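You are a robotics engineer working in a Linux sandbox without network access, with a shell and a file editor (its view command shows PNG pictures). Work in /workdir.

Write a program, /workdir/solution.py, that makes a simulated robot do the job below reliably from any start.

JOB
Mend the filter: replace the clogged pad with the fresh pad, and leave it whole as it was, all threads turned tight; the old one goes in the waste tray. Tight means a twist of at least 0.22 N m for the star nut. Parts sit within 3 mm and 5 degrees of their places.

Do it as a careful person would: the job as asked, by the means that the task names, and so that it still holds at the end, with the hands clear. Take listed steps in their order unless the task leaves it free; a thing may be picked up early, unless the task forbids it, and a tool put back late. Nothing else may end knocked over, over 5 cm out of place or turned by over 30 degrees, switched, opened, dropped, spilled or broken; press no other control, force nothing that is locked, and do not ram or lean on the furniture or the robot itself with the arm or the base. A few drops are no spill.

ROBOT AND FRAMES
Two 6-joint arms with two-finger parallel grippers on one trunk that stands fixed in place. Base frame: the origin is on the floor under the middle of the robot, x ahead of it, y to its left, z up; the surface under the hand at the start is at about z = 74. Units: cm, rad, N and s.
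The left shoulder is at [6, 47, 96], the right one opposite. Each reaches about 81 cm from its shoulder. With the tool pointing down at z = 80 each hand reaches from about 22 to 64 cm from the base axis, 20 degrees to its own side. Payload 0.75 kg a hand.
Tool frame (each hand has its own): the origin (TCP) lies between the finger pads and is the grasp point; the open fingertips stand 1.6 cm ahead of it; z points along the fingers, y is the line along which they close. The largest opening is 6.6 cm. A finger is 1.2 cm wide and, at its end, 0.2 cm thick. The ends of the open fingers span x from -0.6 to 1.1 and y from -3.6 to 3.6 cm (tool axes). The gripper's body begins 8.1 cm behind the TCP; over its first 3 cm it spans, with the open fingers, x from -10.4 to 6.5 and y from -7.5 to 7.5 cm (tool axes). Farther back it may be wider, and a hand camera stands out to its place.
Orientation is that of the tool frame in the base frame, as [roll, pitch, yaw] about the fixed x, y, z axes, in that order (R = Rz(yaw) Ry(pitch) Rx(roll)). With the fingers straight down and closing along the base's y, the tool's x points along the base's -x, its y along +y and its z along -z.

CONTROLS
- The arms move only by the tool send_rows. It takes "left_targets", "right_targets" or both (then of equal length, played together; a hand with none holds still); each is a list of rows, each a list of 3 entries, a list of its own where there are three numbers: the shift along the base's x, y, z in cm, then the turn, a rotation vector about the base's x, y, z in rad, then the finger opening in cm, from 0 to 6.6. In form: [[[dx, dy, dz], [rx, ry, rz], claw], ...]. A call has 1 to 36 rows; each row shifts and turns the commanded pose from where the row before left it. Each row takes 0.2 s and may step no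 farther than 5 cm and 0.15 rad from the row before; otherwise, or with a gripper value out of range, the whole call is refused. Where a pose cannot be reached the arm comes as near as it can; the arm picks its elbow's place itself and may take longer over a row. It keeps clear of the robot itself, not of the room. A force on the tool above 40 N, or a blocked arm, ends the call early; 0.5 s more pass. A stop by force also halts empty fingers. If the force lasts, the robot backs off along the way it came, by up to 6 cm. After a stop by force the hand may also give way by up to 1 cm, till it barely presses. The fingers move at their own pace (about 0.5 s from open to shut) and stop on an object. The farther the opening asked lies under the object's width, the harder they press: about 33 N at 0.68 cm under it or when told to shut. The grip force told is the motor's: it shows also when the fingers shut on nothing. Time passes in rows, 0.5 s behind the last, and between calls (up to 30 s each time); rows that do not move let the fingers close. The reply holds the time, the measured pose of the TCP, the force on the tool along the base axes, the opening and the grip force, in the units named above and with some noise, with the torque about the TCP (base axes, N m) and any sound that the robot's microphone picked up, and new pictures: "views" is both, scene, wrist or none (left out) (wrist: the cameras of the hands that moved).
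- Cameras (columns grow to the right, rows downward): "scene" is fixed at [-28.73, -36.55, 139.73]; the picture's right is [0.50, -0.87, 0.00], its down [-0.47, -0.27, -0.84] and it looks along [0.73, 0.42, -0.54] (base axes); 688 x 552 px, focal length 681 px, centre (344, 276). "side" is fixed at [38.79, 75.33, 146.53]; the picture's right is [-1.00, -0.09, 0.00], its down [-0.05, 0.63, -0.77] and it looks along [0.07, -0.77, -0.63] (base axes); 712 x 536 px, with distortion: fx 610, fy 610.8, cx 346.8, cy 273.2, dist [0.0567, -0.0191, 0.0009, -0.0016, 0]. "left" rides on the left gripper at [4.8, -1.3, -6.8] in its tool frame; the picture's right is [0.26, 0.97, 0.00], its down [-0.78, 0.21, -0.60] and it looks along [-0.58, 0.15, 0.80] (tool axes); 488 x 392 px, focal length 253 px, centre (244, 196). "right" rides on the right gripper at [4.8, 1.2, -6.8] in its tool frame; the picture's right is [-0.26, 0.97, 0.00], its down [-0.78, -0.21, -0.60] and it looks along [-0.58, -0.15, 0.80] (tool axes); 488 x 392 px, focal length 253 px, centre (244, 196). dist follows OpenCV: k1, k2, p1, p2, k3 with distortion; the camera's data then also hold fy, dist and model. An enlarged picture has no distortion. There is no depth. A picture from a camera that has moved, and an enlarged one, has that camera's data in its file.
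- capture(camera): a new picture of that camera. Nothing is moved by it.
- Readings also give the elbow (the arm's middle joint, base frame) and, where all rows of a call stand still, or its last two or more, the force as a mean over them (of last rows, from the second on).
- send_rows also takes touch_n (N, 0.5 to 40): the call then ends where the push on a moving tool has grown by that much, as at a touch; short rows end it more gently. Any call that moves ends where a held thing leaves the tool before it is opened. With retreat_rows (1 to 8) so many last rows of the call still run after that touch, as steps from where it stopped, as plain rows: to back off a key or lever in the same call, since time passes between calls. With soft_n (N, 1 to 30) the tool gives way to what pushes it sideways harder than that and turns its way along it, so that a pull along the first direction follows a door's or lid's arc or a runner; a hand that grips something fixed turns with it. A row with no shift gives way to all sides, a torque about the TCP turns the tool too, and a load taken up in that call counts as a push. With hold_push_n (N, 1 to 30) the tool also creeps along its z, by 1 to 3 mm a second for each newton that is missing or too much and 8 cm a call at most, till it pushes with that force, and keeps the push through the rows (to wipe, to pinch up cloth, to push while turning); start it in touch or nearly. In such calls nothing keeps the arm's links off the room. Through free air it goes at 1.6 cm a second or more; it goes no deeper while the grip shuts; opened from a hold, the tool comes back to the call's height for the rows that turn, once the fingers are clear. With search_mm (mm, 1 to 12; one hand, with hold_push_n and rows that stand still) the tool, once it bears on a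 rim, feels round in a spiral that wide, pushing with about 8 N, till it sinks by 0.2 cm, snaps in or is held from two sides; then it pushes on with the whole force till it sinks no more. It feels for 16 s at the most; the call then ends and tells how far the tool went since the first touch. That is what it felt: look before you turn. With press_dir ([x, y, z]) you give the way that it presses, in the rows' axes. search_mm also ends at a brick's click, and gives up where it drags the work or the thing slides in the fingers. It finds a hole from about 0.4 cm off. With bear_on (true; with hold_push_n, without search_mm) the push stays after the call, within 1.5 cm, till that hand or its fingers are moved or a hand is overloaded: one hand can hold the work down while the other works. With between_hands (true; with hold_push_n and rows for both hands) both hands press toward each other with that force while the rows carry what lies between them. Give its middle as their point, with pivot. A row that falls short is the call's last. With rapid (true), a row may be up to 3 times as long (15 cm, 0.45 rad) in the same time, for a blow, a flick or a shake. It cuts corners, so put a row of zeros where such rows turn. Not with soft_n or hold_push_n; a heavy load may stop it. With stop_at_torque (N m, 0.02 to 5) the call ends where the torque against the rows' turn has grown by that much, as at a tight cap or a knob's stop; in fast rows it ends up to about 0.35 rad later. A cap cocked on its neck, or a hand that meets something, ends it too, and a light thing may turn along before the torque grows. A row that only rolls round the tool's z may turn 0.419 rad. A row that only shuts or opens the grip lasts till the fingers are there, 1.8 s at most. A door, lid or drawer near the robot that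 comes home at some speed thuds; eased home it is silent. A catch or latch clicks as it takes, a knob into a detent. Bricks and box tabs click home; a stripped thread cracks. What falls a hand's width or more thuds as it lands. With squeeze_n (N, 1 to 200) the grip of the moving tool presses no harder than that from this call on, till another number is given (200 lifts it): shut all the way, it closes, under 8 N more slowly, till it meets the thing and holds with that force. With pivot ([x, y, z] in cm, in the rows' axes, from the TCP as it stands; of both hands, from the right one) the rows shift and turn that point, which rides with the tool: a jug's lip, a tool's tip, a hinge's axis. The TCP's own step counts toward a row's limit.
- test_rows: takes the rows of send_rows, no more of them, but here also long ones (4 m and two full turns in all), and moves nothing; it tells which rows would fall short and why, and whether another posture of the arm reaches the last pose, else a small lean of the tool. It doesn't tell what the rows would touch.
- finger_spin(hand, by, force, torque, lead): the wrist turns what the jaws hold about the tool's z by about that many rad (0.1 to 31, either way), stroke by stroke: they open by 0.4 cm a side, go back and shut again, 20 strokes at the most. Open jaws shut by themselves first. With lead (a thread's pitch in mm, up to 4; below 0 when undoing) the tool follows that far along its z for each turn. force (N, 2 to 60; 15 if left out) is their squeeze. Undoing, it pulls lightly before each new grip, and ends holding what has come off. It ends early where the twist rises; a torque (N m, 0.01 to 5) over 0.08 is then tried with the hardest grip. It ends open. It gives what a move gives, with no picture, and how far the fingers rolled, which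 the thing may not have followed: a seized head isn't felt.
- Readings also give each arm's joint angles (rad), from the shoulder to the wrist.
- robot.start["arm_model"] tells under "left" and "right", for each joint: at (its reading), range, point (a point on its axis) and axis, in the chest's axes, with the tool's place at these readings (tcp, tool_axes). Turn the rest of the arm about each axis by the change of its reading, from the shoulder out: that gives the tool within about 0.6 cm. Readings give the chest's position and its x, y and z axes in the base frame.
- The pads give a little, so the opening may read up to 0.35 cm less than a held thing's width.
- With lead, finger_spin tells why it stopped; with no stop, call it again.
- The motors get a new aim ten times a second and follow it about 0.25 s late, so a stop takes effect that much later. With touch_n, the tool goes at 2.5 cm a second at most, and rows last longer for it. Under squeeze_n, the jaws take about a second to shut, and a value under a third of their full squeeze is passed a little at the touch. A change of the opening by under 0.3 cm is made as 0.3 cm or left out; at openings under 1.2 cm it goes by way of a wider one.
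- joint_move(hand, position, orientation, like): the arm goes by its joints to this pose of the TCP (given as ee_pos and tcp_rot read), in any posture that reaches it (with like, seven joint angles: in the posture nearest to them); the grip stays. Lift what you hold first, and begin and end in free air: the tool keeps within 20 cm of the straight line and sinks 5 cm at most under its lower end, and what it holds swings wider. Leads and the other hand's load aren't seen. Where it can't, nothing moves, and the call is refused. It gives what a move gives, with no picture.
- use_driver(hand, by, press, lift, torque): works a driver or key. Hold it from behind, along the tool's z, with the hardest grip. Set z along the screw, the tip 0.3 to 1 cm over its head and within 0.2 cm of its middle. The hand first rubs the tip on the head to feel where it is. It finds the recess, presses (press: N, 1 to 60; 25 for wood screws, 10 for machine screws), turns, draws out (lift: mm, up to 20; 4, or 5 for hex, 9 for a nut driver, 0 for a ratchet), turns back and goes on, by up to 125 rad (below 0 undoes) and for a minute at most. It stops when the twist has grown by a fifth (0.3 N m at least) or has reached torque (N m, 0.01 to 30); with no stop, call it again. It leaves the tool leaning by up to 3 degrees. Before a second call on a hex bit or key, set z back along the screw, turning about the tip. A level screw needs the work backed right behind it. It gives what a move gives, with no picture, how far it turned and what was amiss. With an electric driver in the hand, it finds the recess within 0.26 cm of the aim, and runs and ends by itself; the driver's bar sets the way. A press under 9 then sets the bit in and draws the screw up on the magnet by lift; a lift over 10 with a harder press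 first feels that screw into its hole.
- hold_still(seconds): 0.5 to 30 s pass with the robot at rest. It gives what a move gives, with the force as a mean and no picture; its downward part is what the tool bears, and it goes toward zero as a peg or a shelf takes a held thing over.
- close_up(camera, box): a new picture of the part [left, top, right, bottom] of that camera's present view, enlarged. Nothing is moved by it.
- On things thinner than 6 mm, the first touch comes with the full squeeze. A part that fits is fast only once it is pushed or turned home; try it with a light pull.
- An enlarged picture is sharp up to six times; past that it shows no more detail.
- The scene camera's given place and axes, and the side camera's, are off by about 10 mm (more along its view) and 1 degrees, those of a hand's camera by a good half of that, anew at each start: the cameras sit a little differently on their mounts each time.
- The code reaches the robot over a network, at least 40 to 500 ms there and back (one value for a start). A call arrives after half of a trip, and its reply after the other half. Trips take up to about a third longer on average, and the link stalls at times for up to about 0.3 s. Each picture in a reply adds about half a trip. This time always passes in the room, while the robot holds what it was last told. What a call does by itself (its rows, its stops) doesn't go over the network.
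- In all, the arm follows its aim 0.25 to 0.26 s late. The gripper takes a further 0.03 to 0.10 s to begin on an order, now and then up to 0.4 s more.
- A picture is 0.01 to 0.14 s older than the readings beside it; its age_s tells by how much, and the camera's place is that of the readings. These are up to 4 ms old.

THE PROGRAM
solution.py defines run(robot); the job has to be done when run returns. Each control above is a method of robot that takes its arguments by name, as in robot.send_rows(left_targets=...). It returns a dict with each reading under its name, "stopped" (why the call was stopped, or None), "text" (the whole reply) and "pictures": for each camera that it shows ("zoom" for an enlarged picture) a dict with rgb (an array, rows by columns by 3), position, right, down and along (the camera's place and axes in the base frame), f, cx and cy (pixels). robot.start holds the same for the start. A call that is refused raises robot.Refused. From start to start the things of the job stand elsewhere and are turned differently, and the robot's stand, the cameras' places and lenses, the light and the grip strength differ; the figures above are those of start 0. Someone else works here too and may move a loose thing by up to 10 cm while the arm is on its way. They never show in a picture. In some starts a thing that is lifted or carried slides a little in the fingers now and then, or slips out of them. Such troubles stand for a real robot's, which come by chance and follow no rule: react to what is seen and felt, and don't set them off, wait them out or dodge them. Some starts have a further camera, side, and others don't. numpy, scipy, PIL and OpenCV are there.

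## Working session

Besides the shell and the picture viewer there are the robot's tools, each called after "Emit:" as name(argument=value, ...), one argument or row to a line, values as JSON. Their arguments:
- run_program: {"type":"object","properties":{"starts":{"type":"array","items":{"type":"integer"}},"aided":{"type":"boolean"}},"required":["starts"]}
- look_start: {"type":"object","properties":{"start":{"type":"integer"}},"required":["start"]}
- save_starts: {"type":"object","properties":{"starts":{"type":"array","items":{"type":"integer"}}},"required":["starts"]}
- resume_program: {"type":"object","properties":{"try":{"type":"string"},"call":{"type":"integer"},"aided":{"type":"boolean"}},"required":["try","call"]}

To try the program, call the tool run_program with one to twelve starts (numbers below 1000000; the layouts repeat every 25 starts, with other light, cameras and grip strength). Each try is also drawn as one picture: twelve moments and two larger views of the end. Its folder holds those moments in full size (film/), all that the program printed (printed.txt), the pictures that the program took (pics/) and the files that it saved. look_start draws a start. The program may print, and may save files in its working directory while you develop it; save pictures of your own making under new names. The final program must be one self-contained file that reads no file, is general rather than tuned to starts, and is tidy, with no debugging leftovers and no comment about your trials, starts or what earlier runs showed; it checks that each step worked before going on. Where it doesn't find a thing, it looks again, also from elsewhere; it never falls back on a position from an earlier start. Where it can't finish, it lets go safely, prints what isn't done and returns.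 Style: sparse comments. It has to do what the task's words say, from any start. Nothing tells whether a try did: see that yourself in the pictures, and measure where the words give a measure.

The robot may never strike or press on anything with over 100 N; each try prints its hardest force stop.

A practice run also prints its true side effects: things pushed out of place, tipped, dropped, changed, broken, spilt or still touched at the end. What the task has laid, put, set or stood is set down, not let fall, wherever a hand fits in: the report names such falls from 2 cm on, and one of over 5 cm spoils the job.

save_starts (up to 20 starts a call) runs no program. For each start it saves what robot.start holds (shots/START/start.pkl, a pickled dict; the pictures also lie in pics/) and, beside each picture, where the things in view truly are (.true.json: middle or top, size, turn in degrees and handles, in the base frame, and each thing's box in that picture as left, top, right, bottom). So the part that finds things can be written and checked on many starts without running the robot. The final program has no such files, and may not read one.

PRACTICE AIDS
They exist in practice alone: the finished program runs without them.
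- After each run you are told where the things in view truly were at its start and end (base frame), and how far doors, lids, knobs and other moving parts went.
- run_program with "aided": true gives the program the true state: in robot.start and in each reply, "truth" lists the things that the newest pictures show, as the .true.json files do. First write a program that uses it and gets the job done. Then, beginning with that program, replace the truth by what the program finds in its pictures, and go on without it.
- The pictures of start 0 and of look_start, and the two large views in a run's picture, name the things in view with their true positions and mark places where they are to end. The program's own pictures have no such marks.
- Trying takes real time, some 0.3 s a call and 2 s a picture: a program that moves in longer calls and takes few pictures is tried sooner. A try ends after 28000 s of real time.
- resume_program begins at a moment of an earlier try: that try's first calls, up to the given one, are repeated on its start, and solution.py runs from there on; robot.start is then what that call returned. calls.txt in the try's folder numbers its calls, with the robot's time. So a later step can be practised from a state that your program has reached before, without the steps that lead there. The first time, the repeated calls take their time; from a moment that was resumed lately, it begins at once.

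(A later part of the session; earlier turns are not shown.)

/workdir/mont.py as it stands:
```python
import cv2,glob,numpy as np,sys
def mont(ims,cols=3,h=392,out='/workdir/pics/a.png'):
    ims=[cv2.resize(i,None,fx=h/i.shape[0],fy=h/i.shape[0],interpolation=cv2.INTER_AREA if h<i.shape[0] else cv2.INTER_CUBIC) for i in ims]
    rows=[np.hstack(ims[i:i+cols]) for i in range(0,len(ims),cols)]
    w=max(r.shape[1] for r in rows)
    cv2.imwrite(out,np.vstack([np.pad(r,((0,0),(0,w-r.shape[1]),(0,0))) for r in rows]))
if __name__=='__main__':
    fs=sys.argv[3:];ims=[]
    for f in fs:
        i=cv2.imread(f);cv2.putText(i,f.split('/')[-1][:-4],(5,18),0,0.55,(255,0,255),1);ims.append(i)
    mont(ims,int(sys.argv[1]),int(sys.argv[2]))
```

Emit:
run_program(
  starts=[226,228,230,232,234,236,237,240,241,243,247,249],
)

```text
start 226: the program ran to its end; ended at 1498 s after 722 calls; force stops 0; side effects: none; picture: runs/042_start226/film.png
truly, at the start (base frame, cm): filter foot middle [47.8, 15.2, 79.7], turned -138.0 degrees; fresh pad middle [47.3, -3.9, 74.4], turned -5.0 degrees; collector plate middle [47.8, 15.2, 79.1], turned -138.0 degrees; feed plate middle [47.8, 15.2, 80.5], turned -138.0 degrees; coarse pad middle [47.8, 15.2, 81.6], turned -138.0 degrees; head plate middle [47.8, 15.2, 83.9], turned -138.0 degrees; star nut middle [51.4, 18.3, 84.6], turned -138.0 degrees; star nut middle [44.2, 12.0, 84.6], turned -138.0 degrees; clogged pad middle [47.8, 15.2, 77.9], turned -138.0 degrees; scrap top [36.4, -15.8, 74.4], turned -1.0 degrees; waste tray middle [36.4, -15.8, 75.4], turned -1.0 degrees
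truly, at the end (base frame, cm): filter foot middle [47.0, 15.7, 79.7], turned -141.0 degrees; fresh pad middle [47.0, 15.8, 77.9], turned -141.0 degrees; collector plate middle [46.9, 15.7, 79.1], turned -141.0 degrees; feed plate middle [47.1, 15.7, 80.5], turned -141.0 degrees; coarse pad middle [47.1, 15.6, 81.6], turned -141.0 degrees; head plate middle [47.1, 15.7, 83.9], turned -141.0 degrees; star nut middle [50.7, 18.8, 84.6], turned -77.0 degrees; star nut middle [43.3, 12.7, 84.6], turned -74.0 degrees; clogged pad middle [36.4, -15.7, 74.8], turned -1.0 degrees; scrap top [36.4, -15.8, 74.4], turned -1.0 degrees; waste tray middle [36.4, -15.8, 75.4], turned -1.0 degrees
The filter has the fresh pad and tight nuts; the clogged pad lies in the waste tray.

start 228: the program ran to its end; ended at 1430 s after 853 calls; force stops 0; side effects: none; picture: runs/042_start228/film.png
truly, at the start (base frame, cm): filter foot middle [46.5, 17.5, 79.7], turned -54.0 degrees; fresh pad middle [37.9, -13.5, 74.4], turned -57.0 degrees; collector plate middle [46.5, 17.5, 79.1], turned -54.0 degrees; feed plate middle [46.5, 17.5, 80.5], turned -54.0 degrees; coarse pad middle [46.5, 17.5, 81.6], turned -54.0 degrees; head plate middle [46.5, 17.5, 83.9], turned -54.0 degrees; star nut middle [43.7, 21.3, 84.6], turned -54.0 degrees; star nut middle [49.4, 13.6, 84.6], turned -54.0 degrees; clogged pad middle [46.5, 17.5, 77.9], turned -54.0 degrees; scrap top [57.0, -15.0, 74.4], turned -90.0 degrees; waste tray middle [57.0, -15.0, 75.4], turned -90.0 degrees
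truly, at the end (base frame, cm): filter foot middle [46.5, 17.5, 79.7], turned -54.0 degrees; fresh pad middle [46.6, 17.4, 77.9], turned -53.0 degrees; collector plate middle [46.4, 17.5, 79.1], turned -54.0 degrees; feed plate middle [46.4, 17.5, 80.5], turned -53.0 degrees; coarse pad middle [46.4, 17.5, 81.6], turned -53.0 degrees; head plate middle [46.6, 17.4, 83.9], turned -53.0 degrees; star nut middle [43.7, 21.4, 84.6], turned 10.0 degrees; star nut middle [49.4, 13.6, 84.6], turned -3.0 degrees; clogged pad middle [56.9, -14.8, 74.8], turned -90.0 degrees; scrap top [57.0, -15.0, 74.4], turned -90.0 degrees
Trying again: the coarse pad slipped out of the fingers.
The filter has the fresh pad and tight nuts; the clogged pad lies in the waste tray.

start 230: the program ran to its end; ended at 1251 s after 854 calls; force stops 0; side effects: none; picture: runs/042_start230/film.png
truly, at the start (base frame, cm): filter foot middle [40.8, 18.2, 79.7], turned -66.0 degrees; fresh pad middle [34.2, -15.3, 74.4], turned 161.0 degrees; collector plate middle [40.8, 18.2, 79.1], turned -66.0 degrees; feed plate middle [40.8, 18.2, 80.5], turned -66.0 degrees; coarse pad middle [40.8, 18.2, 81.6], turned -66.0 degrees; head plate middle [40.8, 18.2, 83.9], turned -66.0 degrees; star nut middle [38.8, 22.6, 84.6], turned -66.0 degrees; star nut middle [42.8, 13.8, 84.6], turned -66.0 degrees; clogged pad middle [40.8, 18.2, 77.9], turned -66.0 degrees; scrap top [52.0, -15.0, 74.4], turned -90.0 degrees; waste tray middle [52.0, -15.0, 75.4], turned -90.0 degrees
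truly, at the end (base frame, cm): filter foot middle [40.8, 18.2, 79.7], turned -66.0 degrees; fresh pad middle [41.0, 18.1, 77.9], turned -66.0 degrees; collector plate middle [40.9, 18.3, 79.1], turned -66.0 degrees; feed plate middle [40.8, 18.3, 80.5], turned -66.0 degrees; coarse pad middle [40.8, 18.3, 81.6], turned -66.0 degrees; head plate middle [40.9, 18.2, 83.9], turned -66.0 degrees; star nut middle [38.9, 22.6, 84.6], turned -19.0 degrees; star nut middle [42.8, 13.8, 84.6], turned 120.0 degrees; clogged pad middle [52.0, -14.8, 74.8], turned -90.0 degrees; scrap top [52.0, -15.0, 74.4], turned -90.0 degrees; waste tray middle [52.0, -15.0, 75.4], turned -90.0 degrees
The filter has the fresh pad and tight nuts; the clogged pad lies in the waste tray.

start 232: the program ran to its end; ended at 1272 s after 843 calls; force stops 0; side effects: none; picture: runs/042_start232/film.png
truly, at the start (base frame, cm): filter foot middle [39.4, 13.2, 79.7], turned -111.0 degrees; fresh pad middle [26.7, -8.1, 74.4], turned 156.0 degrees; collector plate middle [39.4, 13.2, 79.1], turned -111.0 degrees; feed plate middle [39.4, 13.2, 80.5], turned -111.0 degrees; coarse pad middle [39.4, 13.2, 81.6], turned -111.0 degrees; head plate middle [39.4, 13.2, 83.9], turned -111.0 degrees; star nut middle [41.1, 17.7, 84.6], turned -111.0 degrees; star nut middle [37.6, 8.7, 84.6], turned -111.0 degrees; clogged pad middle [39.4, 13.2, 77.9], turned -111.0 degrees; scrap top [52.0, -20.0, 74.4], turned -90.0 degrees; waste tray middle [52.0, -20.0, 75.4], turned -90.0 degrees
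truly, at the end (base frame, cm): filter foot middle [39.2, 13.4, 79.7], turned -110.0 degrees; fresh pad middle [39.1, 13.2, 77.9], turned 70.0 degrees; collector plate middle [39.1, 13.3, 79.1], turned -110.0 degrees; feed plate middle [39.1, 13.3, 80.5], turned -110.0 degrees; coarse pad middle [39.1, 13.2, 81.6], turned -110.0 degrees; head plate middle [39.1, 13.3, 83.9], turned -110.0 degrees; star nut middle [40.8, 17.9, 84.6], turned -4.0 degrees; star nut middle [37.5, 8.8, 84.6], turned 62.0 degrees; clogged pad middle [52.3, -20.0, 74.8], turned 90.0 degrees; scrap top [52.0, -20.0, 74.4], turned -90.0 degrees; waste tray middle [52.0, -20.0, 75.4], turned -90.0 degrees
Trying again: the feed plate is not where it should be.
The filter has the fresh pad and tight nuts; the clogged pad lies in the waste tray.

start 234: the program ran to its end; ended at 1444 s after 748 calls; force stops 0; side effects: none; picture: runs/042_start234/film.png
truly, at the start (base frame, cm): filter foot middle [36.6, 5.8, 79.7], turned -148.0 degrees; fresh pad middle [23.3, -21.5, 74.4], turned -113.0 degrees; collector plate middle [36.6, 5.8, 79.1], turned -148.0 degrees; feed plate middle [36.6, 5.8, 80.5], turned -148.0 degrees; coarse pad middle [36.6, 5.8, 81.6], turned -148.0 degrees; head plate middle [36.6, 5.8, 83.9], turned -148.0 degrees; star nut middle [40.6, 8.3, 84.6], turned -148.0 degrees; star nut middle [32.5, 3.3, 84.6], turned -148.0 degrees; clogged pad middle [36.6, 5.8, 77.9], turned -148.0 degrees; scrap top [52.0, -20.0, 74.4], turned -90.0 degrees; waste tray middle [52.0, -20.0, 75.4], turned -90.0 degrees
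truly, at the end (base frame, cm): filter foot middle [36.4, 5.9, 79.7], turned -148.0 degrees; fresh pad middle [36.3, 5.9, 77.9], turned -149.0 degrees; collector plate middle [36.3, 5.9, 79.1], turned -148.0 degrees; feed plate middle [36.3, 5.8, 80.5], turned -148.0 degrees; coarse pad middle [36.4, 5.8, 81.6], turned -148.0 degrees; head plate middle [36.4, 5.7, 83.9], turned -148.0 degrees; star nut middle [40.5, 8.4, 84.6], turned -43.0 degrees; star nut middle [32.3, 3.4, 84.6], turned -101.0 degrees; clogged pad middle [52.3, -19.8, 74.8], turned 90.0 degrees; scrap top [52.0, -20.0, 74.4], turned -90.0 degrees; waste tray middle [52.0, -20.0, 75.4], turned -90.0 degrees
The filter has the fresh pad and tight nuts; the clogged pad lies in the waste tray.

start 236: the program ran to its end; ended at 1373 s after 754 calls; force stops 0; side effects: none; picture: runs/042_start236/film.png
truly, at the start (base frame, cm): filter foot middle [45.3, 11.2, 79.7], turned -101.0 degrees; fresh pad middle [45.1, -33.4, 74.4], turned -36.0 degrees; collector plate middle [45.3, 11.2, 79.1], turned -101.0 degrees; feed plate middle [45.3, 11.2, 80.5], turned -101.0 degrees; coarse pad middle [45.3, 11.2, 81.6], turned -101.0 degrees; head plate middle [45.3, 11.2, 83.9], turned -101.0 degrees; star nut middle [46.2, 15.9, 84.6], turned -101.0 degrees; star nut middle [44.4, 6.5, 84.6], turned -101.0 degrees; clogged pad middle [45.3, 11.2, 77.9], turned -101.0 degrees; scrap top [51.7, -16.2, 74.4], turned 94.0 degrees; waste tray middle [51.7, -16.2, 75.4], turned 94.0 degrees
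truly, at the end (base frame, cm): filter foot middle [44.7, 11.3, 79.7], turned -101.0 degrees; fresh pad middle [44.6, 11.2, 77.9], turned 79.0 degrees; collector plate middle [44.6, 11.2, 79.1], turned -101.0 degrees; feed plate middle [44.7, 11.2, 80.5], turned -101.0 degrees; coarse pad middle [44.7, 11.2, 81.6], turned -101.0 degrees; head plate middle [44.6, 11.3, 83.9], turned -101.0 degrees; star nut middle [45.6, 16.0, 84.6], turned 6.0 degrees; star nut middle [43.8, 6.6, 84.6], turned -61.0 degrees; clogged pad middle [52.1, -16.0, 74.8], turned -86.0 degrees; scrap top [51.7, -16.2, 74.4], turned 94.0 degrees; waste tray middle [51.7, -16.2, 75.4], turned 94.0 degrees
The filter has the fresh pad and tight nuts; the clogged pad lies in the waste tray.

start 237: the program ran to its end; ended at 1388 s after 777 calls; force stops 0; side effects: none; picture: runs/042_start237/film.png
truly, at the start (base frame, cm): filter foot middle [43.5, 19.1, 79.7], turned -53.0 degrees; fresh pad middle [49.0, -0.3, 74.4], turned -16.0 degrees; collector plate middle [43.5, 19.1, 79.1], turned -53.0 degrees; feed plate middle [43.5, 19.1, 80.5], turned -53.0 degrees; coarse pad middle [43.5, 19.1, 81.6], turned -53.0 degrees; head plate middle [43.5, 19.1, 83.9], turned -53.0 degrees; star nut middle [40.7, 23.0, 84.6], turned -53.0 degrees; star nut middle [46.4, 15.3, 84.6], turned -53.0 degrees; clogged pad middle [43.5, 19.1, 77.9], turned -53.0 degrees; scrap top [43.4, -16.8, 74.4], turned 140.0 degrees; waste tray middle [43.4, -16.8, 75.4], turned 140.0 degrees
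truly, at the end (base frame, cm): filter foot middle [43.2, 19.4, 79.7], turned -53.0 degrees; fresh pad middle [43.3, 19.3, 77.9], turned -53.0 degrees; collector plate middle [43.2, 19.4, 79.1], turned -53.0 degrees; feed plate middle [43.2, 19.3, 80.5], turned -53.0 degrees; coarse pad middle [43.3, 19.3, 81.6], turned -53.0 degrees; head plate middle [43.2, 19.5, 83.9], turned -53.0 degrees; star nut middle [40.3, 23.2, 84.6], turned -168.0 degrees; star nut middle [46.1, 15.5, 84.6], turned -63.0 degrees; clogged pad middle [43.8, -16.5, 74.8], turned 139.0 degrees; scrap top [43.5, -16.8, 74.4], turned 140.0 degrees; waste tray middle [43.5, -16.8, 75.4], turned 140.0 degrees
Trying again: the feed plate slipped out of the fingers.
Trying again: something lies in the way of the clogged pad.
The filter has the fresh pad and tight nuts; the clogged pad lies in the waste tray.

start 240: the program ran to its end; ended at 1207 s after 786 calls; force stops 0; side effects: none; picture: runs/042_start240/film.png
truly, at the start (base frame, cm): filter foot middle [47.9, 12.3, 79.7], turned -125.0 degrees; fresh pad middle [50.4, -7.5, 74.4], turned 167.0 degrees; collector plate middle [47.9, 12.3, 79.1], turned -125.0 degrees; feed plate middle [47.9, 12.3, 80.5], turned -125.0 degrees; coarse pad middle [47.9, 12.3, 81.6], turned -125.0 degrees; head plate middle [47.9, 12.3, 83.9], turned -125.0 degrees; star nut middle [50.7, 16.2, 84.6], turned -125.0 degrees; star nut middle [45.1, 8.3, 84.6], turned -125.0 degrees; clogged pad middle [47.9, 12.3, 77.9], turned -125.0 degrees; scrap top [41.3, -25.4, 74.4], turned 172.0 degrees; waste tray middle [41.3, -25.4, 75.4], turned 172.0 degrees
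truly, at the end (base frame, cm): filter foot middle [47.4, 12.6, 79.7], turned -126.0 degrees; fresh pad middle [47.4, 12.5, 77.9], turned 54.0 degrees; collector plate middle [47.3, 12.6, 79.1], turned -126.0 degrees; feed plate middle [47.4, 12.6, 80.5], turned -126.0 degrees; coarse pad middle [47.4, 12.5, 81.6], turned -126.0 degrees; head plate middle [47.4, 12.5, 83.9], turned -125.0 degrees; star nut middle [50.2, 16.5, 84.6], turned 176.0 degrees; star nut middle [44.6, 8.7, 84.6], turned -122.0 degrees; clogged pad middle [41.4, -25.3, 74.8], turned 172.0 degrees; scrap top [41.3, -25.4, 74.4], turned 172.0 degrees; waste tray middle [41.3, -25.4, 75.4], turned 172.0 degrees
Trying again: the collector plate is not where it should be.
The filter has the fresh pad and tight nuts; the clogged pad lies in the waste tray.

start 241: the program ran to its end; ended at 1167 s after 740 calls; force stops 0; side effects: none; picture: runs/042_start241/film.png
truly, at the start (base frame, cm): filter foot middle [54.9, 25.8, 79.7], turned -56.0 degrees; fresh pad middle [36.4, -2.5, 74.4], turned -56.0 degrees; collector plate middle [54.9, 25.8, 79.1], turned -56.0 degrees; feed plate middle [54.9, 25.8, 80.5], turned -56.0 degrees; coarse pad middle [54.9, 25.8, 81.6], turned -56.0 degrees; head plate middle [54.9, 25.8, 83.9], turned -56.0 degrees; star nut middle [52.2, 29.8, 84.6], turned -56.0 degrees; star nut middle [57.6, 21.9, 84.6], turned -56.0 degrees; clogged pad middle [54.9, 25.8, 77.9], turned -56.0 degrees; scrap top [52.0, -2.8, 74.4], turned -98.0 degrees; waste tray middle [52.0, -2.8, 75.4], turned -98.0 degrees
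truly, at the end (base frame, cm): filter foot middle [54.9, 25.9, 79.7], turned -56.0 degrees; fresh pad middle [54.8, 25.9, 77.9], turned -56.0 degrees; collector plate middle [54.8, 25.9, 79.1], turned -56.0 degrees; feed plate middle [54.9, 25.9, 80.5], turned -56.0 degrees; coarse pad middle [54.8, 25.9, 81.6], turned -56.0 degrees; head plate middle [54.8, 25.9, 83.9], turned -56.0 degrees; star nut middle [52.2, 29.8, 84.6], turned 138.0 degrees; star nut middle [57.6, 21.9, 84.6], turned -11.0 degrees; clogged pad middle [51.9, -2.8, 74.8], turned 82.0 degrees; scrap top [51.7, -2.8, 74.4], turned -98.0 degrees
The filter has the fresh pad and tight nuts; the clogged pad lies in the waste tray.

start 243: the program ran to its end; ended at 1234 s after 732 calls; force stops 0; side effects: none; picture: runs/042_start243/film.png
truly, at the start (base frame, cm): filter foot middle [48.0, 20.0, 79.7], turned -28.0 degrees; fresh pad middle [32.7, -22.6, 74.4], turned -101.0 degrees; collector plate middle [48.0, 20.0, 79.1], turned -28.0 degrees; feed plate middle [48.0, 20.0, 80.5], turned -28.0 degrees; coarse pad middle [48.0, 20.0, 81.6], turned -28.0 degrees; head plate middle [48.0, 20.0, 83.9], turned -28.0 degrees; star nut middle [43.8, 22.3, 84.6], turned -28.0 degrees; star nut middle [52.3, 17.8, 84.6], turned -28.0 degrees; clogged pad middle [48.0, 20.0, 77.9], turned -28.0 degrees; scrap top [52.0, -20.0, 74.4], turned -90.0 degrees; waste tray middle [52.0, -20.0, 75.4], turned -90.0 degrees
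truly, at the end (base frame, cm): filter foot middle [47.8, 20.2, 79.7], turned -28.0 degrees; fresh pad middle [47.9, 20.2, 77.9], turned -28.0 degrees; collector plate middle [47.8, 20.3, 79.1], turned -28.0 degrees; feed plate middle [47.9, 20.2, 80.5], turned -28.0 degrees; coarse pad middle [47.8, 20.2, 81.6], turned -28.0 degrees; head plate middle [47.8, 20.3, 83.9], turned -28.0 degrees; star nut middle [43.6, 22.5, 84.6], turned -18.0 degrees; star nut middle [52.1, 18.0, 84.6], turned -22.0 degrees; clogged pad middle [51.9, -20.3, 74.8], turned -90.0 degrees; scrap top [52.0, -20.0, 74.4], turned -90.0 degrees; waste tray middle [52.0, -20.0, 75.4], turned -90.0 degrees
The filter has the fresh pad and tight nuts; the clogged pad lies in the waste tray.

start 247: the program ran to its end; ended at 1362 s after 712 calls; force stops 0; side effects: none; picture: runs/042_start247/film.png
truly, at the start (base frame, cm): filter foot middle [46.3, 15.2, 79.7], turned -58.0 degrees; fresh pad middle [35.3, -19.0, 74.4], turned -156.0 degrees; collector plate middle [46.3, 15.2, 79.1], turned -58.0 degrees; feed plate middle [46.3, 15.2, 80.5], turned -58.0 degrees; coarse pad middle [46.3, 15.2, 81.6], turned -58.0 degrees; head plate middle [46.3, 15.2, 83.9], turned -58.0 degrees; star nut middle [43.8, 19.3, 84.6], turned -58.0 degrees; star nut middle [48.8, 11.1, 84.6], turned -58.0 degrees; clogged pad middle [46.3, 15.2, 77.9], turned -58.0 degrees; scrap top [52.0, -20.0, 74.4], turned -90.0 degrees; waste tray middle [52.0, -20.0, 75.4], turned -90.0 degrees
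truly, at the end (base frame, cm): filter foot middle [46.2, 15.3, 79.7], turned -58.0 degrees; fresh pad middle [46.2, 15.4, 77.9], turned -58.0 degrees; collector plate middle [46.2, 15.4, 79.1], turned -58.0 degrees; feed plate middle [46.2, 15.4, 80.5], turned -58.0 degrees; coarse pad middle [46.2, 15.4, 81.6], turned -59.0 degrees; head plate middle [46.1, 15.4, 83.9], turned -58.0 degrees; star nut middle [43.6, 19.4, 84.6], turned -70.0 degrees; star nut middle [48.7, 11.2, 84.6], turned -130.0 degrees; clogged pad middle [52.1, -19.8, 74.8], turned -90.0 degrees; scrap top [52.0, -20.0, 74.4], turned -90.0 degrees; waste tray middle [52.0, -20.0, 75.4], turned -90.0 degrees
The filter has the fresh pad and tight nuts; the clogged pad lies in the waste tray.

start 249: the program ran to its end; ended at 1216 s after 839 calls; force stops 0; side effects: none; picture: runs/042_start249/film.png
truly, at the start (base frame, cm): filter foot middle [37.2, 6.5, 79.7], turned -96.0 degrees; fresh pad middle [25.0, -16.5, 74.4], turned -79.0 degrees; collector plate middle [37.2, 6.5, 79.1], turned -96.0 degrees; feed plate middle [37.2, 6.5, 80.5], turned -96.0 degrees; coarse pad middle [37.2, 6.5, 81.6], turned -96.0 degrees; head plate middle [37.2, 6.5, 83.9], turned -96.0 degrees; star nut middle [37.6, 11.3, 84.6], turned -96.0 degrees; star nut middle [36.7, 1.7, 84.6], turned -96.0 degrees; clogged pad middle [37.2, 6.5, 77.9], turned -96.0 degrees; scrap top [52.0, -20.0, 74.4], turned -90.0 degrees; waste tray middle [52.0, -20.0, 75.4], turned -90.0 degrees
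truly, at the end (base frame, cm): filter foot middle [37.2, 6.5, 79.7], turned -96.0 degrees; fresh pad middle [37.1, 6.6, 77.9], turned -96.0 degrees; collector plate middle [37.1, 6.6, 79.1], turned -96.0 degrees; feed plate middle [37.2, 6.6, 80.5], turned -96.0 degrees; coarse pad middle [37.1, 6.6, 81.6], turned -96.0 degrees; head plate middle [37.2, 6.7, 83.9], turned -96.0 degrees; star nut middle [37.6, 11.3, 84.6], turned 27.0 degrees; star nut middle [36.7, 1.8, 84.6], turned -93.0 degrees; clogged pad middle [52.2, -19.9, 74.8], turned -90.0 degrees; scrap top [52.1, -20.0, 74.4], turned -90.0 degrees; waste tray middle [52.1, -20.0, 75.4], turned -90.0 degrees
The filter has the fresh pad and tight nuts; the clogged pad lies in the waste tray.
```

```bash
cd /workdir && cmp solution.py runs/042_start237/solution.py && python3 - <<'E'
import cv2,glob
from mont import mont
ims=[]
for d in sorted(glob.glob('runs/042_start*')):
    f=sorted(glob.glob(d+'/film/11_*'))[0]
    i=cv2.imread(f);cv2.putText(i,d[-3:],(5,30),0,1,(255,0,255),2);ims.append(i)
mont(ims,4,300,'/workdir/pics/b.png')
E
grep -n joint_move runs/042_start237/calls.txt | tr '\n' ';'; echo; ls runs/042_start237/pics | grep png | tr '\n' ' '
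```

```text
1:1 0.9 s joint_move;2:2 1.9 s joint_move;233:233 436.9 s joint_move;235:235 439.3 s joint_move;325:325 630.4 s joint_move;327:327 634.0 s joint_move;334:334 648.5 s joint_move;636:636 1149.4 s joint_move;735:735 1318.5 s joint_move;752:752 1346.9 s joint_move;776:776 1383.5 s joint_move;
000_left.png 000_right.png 000_scene.png 000_side.png 006_scene.png 008_right.png 011_right.png 015_left.png 017_left.png 020_left.png 023_left.png 025_left.png 028_left.png 031_left.png 034_scene.png 036_left.png 039_scene.png 041_right.png 044_right.png 048_left.png 050_left.png 053_left.png 058_left.png 068_left.png 077_left.png 085_left.png 095_left.png 106_left.png 115_left.png 126_left.png 134_left.png 137_left.png 144_left.png 147_left.png 152_left.png 160_left.png 168_left.png 177_left.png 185_left.png 193_left.png 201_left.png 212_left.png 220_left.png 222_left.png 229_left.png 231_left.png 236_left.png 239_left.png 245_left.png 247_left.png 253_left.png 255_left.png 262_left.png 264_left.png 276_left.png 279_left.png 281_left.png 283_left.png 285_left.png 287_left.png 293_left.png 295_left.png 301_left.png 303_left.png 310_left.png 312_left.png 321_left.png 323_left.png 330_left.png 332_left.png 341_right.png 343_right.png 345_right.png 347_right.png 349_right.png 351_right.png 354_right.png 356_right.png 358_right.png 360_right.png 365_right.png 368_right.png 382_right.png 384_right.png 387_right.png 396_right.png 398_right.png 407_right.png 413_right.png 415_right.png 422_right.png 424_right.png 427_left.png 429_left.png 431_left.png 437_left.png 440_left.png 442_left.png 453_left.png 455_left.png 457_left.png 466_left.png 468_left.png 470_left.png 484_left.png 487_left.png 489_left.png 496_left.png 498_left.png 500_left.png 513_left.png 516_left.png 518_left.png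 525_left.png 527_left.png 529_left.png 541_left.png 544_left.png 546_left.png 552_left.png 554_left.png 556_left.png 578_left.png 580_left.png 595_left.png 602_left.png 604_left.png 606_left.png 613_left.png 621_left.png 630_left.png 639_left.png 646_left.png 654_left.png 664_left.png 673_left.png 695_left.png 697_left.png 699_left.png 705_left.png 707_left.png 709_left.png 715_left.png 725_left.png 733_left.png 741_left.png 748_left.png 755_left.png 763_left.png 771_left.png 779_left.png 796_left.png 799_left.png 803_left.png 814_left.png 816_left.png 820_left.png 
```

View /workdir/pics/b.png

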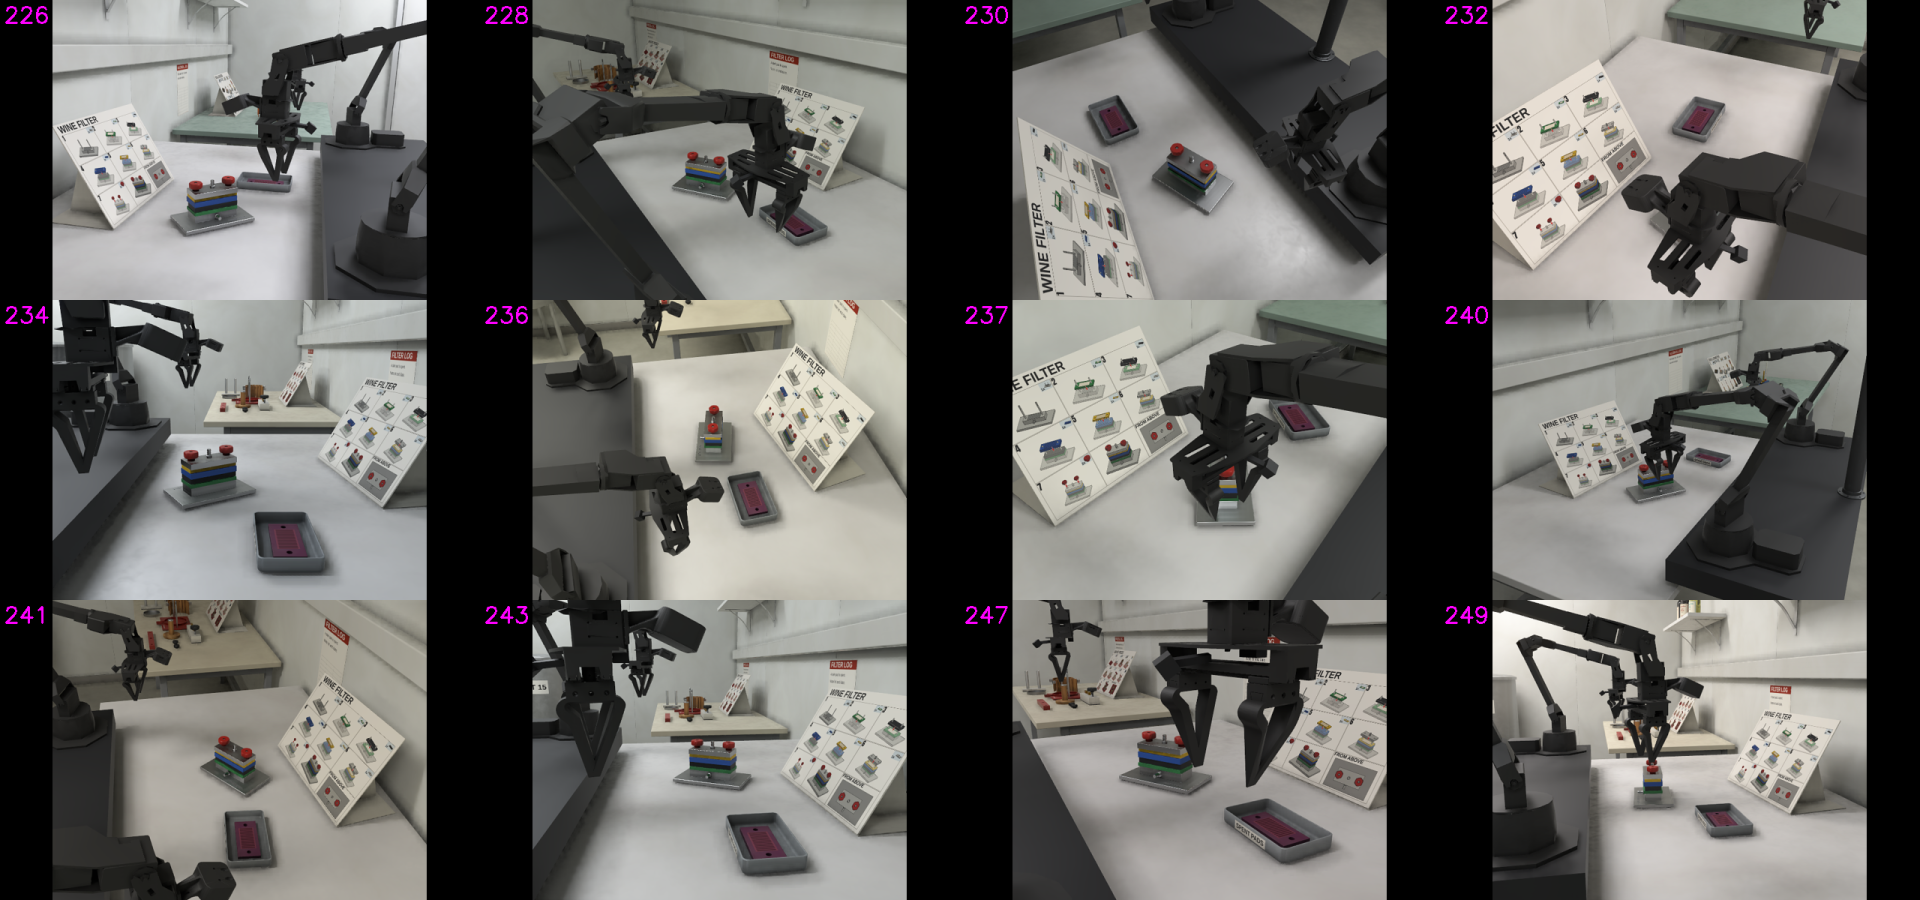

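```bash
cd /workdir && python3 mont.py 4 330 $(for n in 323_left 330_left 332_left 341_right 356_right 358_right 360_right 365_right 368_right 382_right 384_right 387_right; do echo runs/042_start237/pics/$n.png; done); sed -n 312,340p runs/042_start237/calls.txt | tr '\n' ';'
```

```text
312 605.7 s send_rows;313 606.0 s capture;314 609.8 s send_rows;315 610.1 s capture;316 612.0 s send_rows;317 614.0 s send_rows;318 615.0 s send_rows;319 616.8 s send_rows;320 617.1 s capture;321 625.1 s send_rows;322 625.4 s capture;323 628.0 s send_rows;324 629.4 s send_rows;325 630.4 s joint_move;326 633.0 s send_rows;327 634.0 s joint_move;328 638.7 s send_rows;329 641.1 s send_rows;330 642.1 s send_rows;331 643.5 s send_rows;332 645.3 s send_rows;333 647.5 s send_rows;334 648.5 s joint_move;335 650.9 s send_rows;336 651.2 s capture;337 655.4 s send_rows;338 655.7 s capture;339 662.5 s send_rows;340 662.8 s capture;
```

View /workdir/pics/a.png

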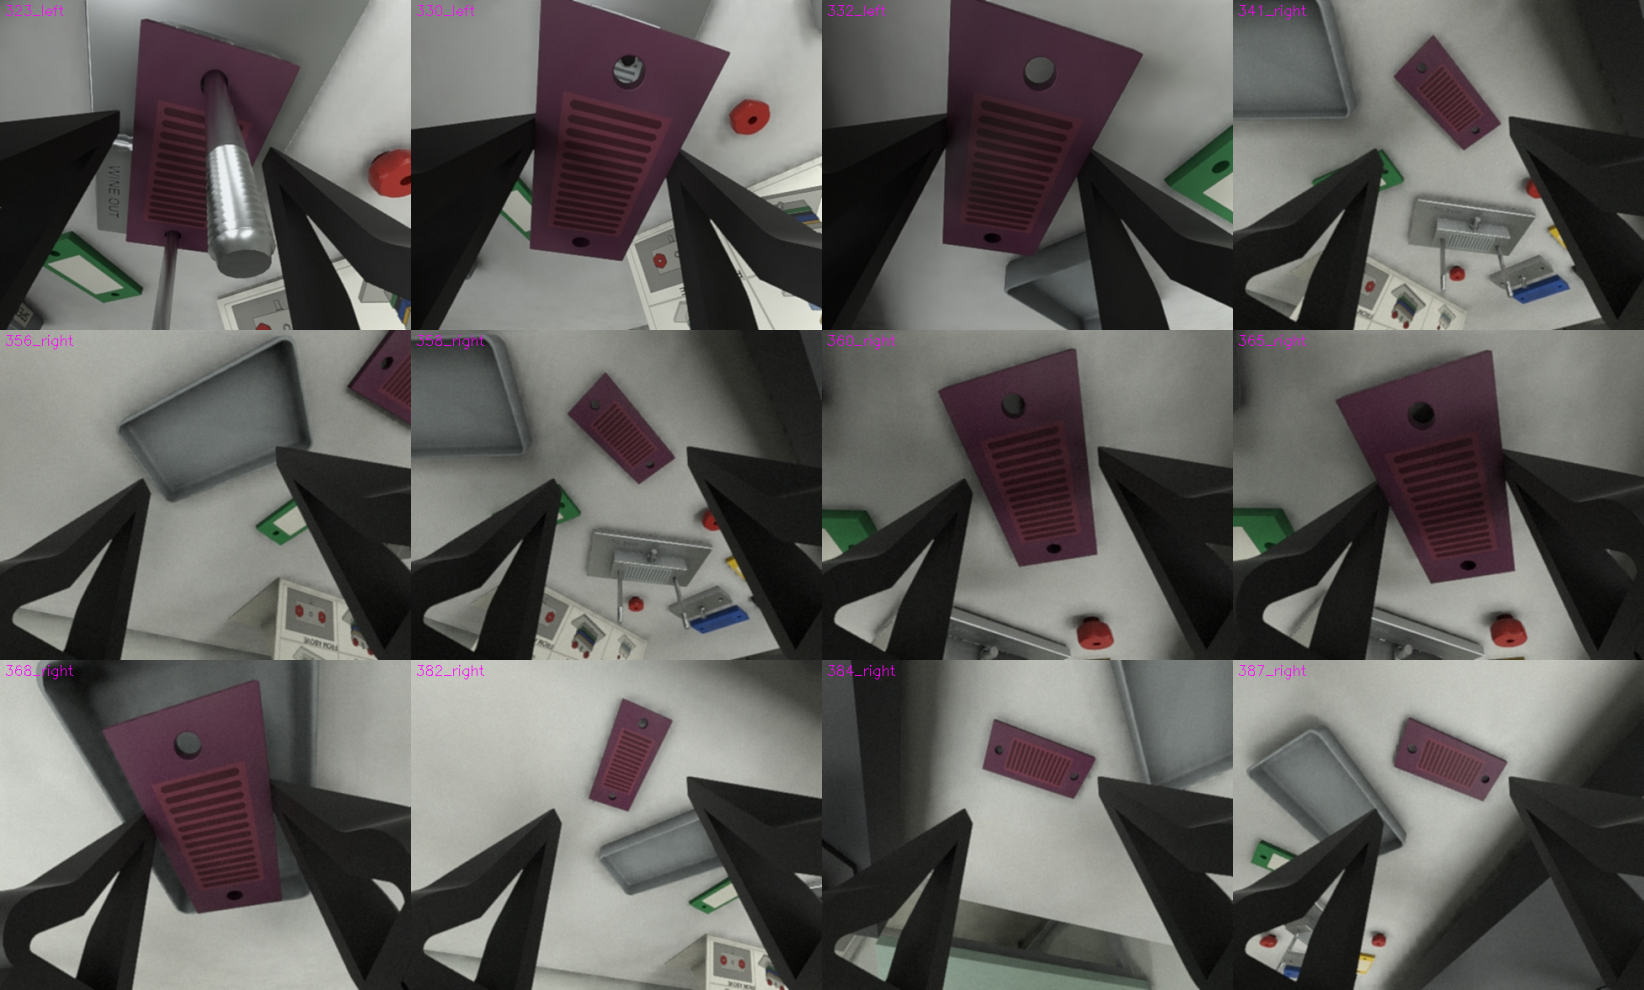

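```bash
cd /workdir && cmp solution.py /tmp/sol_v5.py && python3 -c "import ast;ast.parse(open('solution.py').read());print('ok')" && cat runs/04[12]_start*/printed.txt | sort | uniq -c
```

```text
ok
     24 The filter has the fresh pad and tight nuts; the clogged pad lies in the waste tray.
      1 Trying again: something lies in the way of the clogged pad.
      1 Trying again: the clogged pad is not where it should be.
      1 Trying again: the clogged pad slipped out of the fingers.
      2 Trying again: the coarse pad slipped out of the fingers.
      1 Trying again: the collector plate is not where it should be.
      1 Trying again: the collector plate slipped out of the fingers.
      1 Trying again: the feed plate is not where it should be.
      1 Trying again: the feed plate slipped out of the fingers.
      1 Trying again: the fingers did not close on the coarse pad.
      1 Trying again: the star nut is not where it should be.
```

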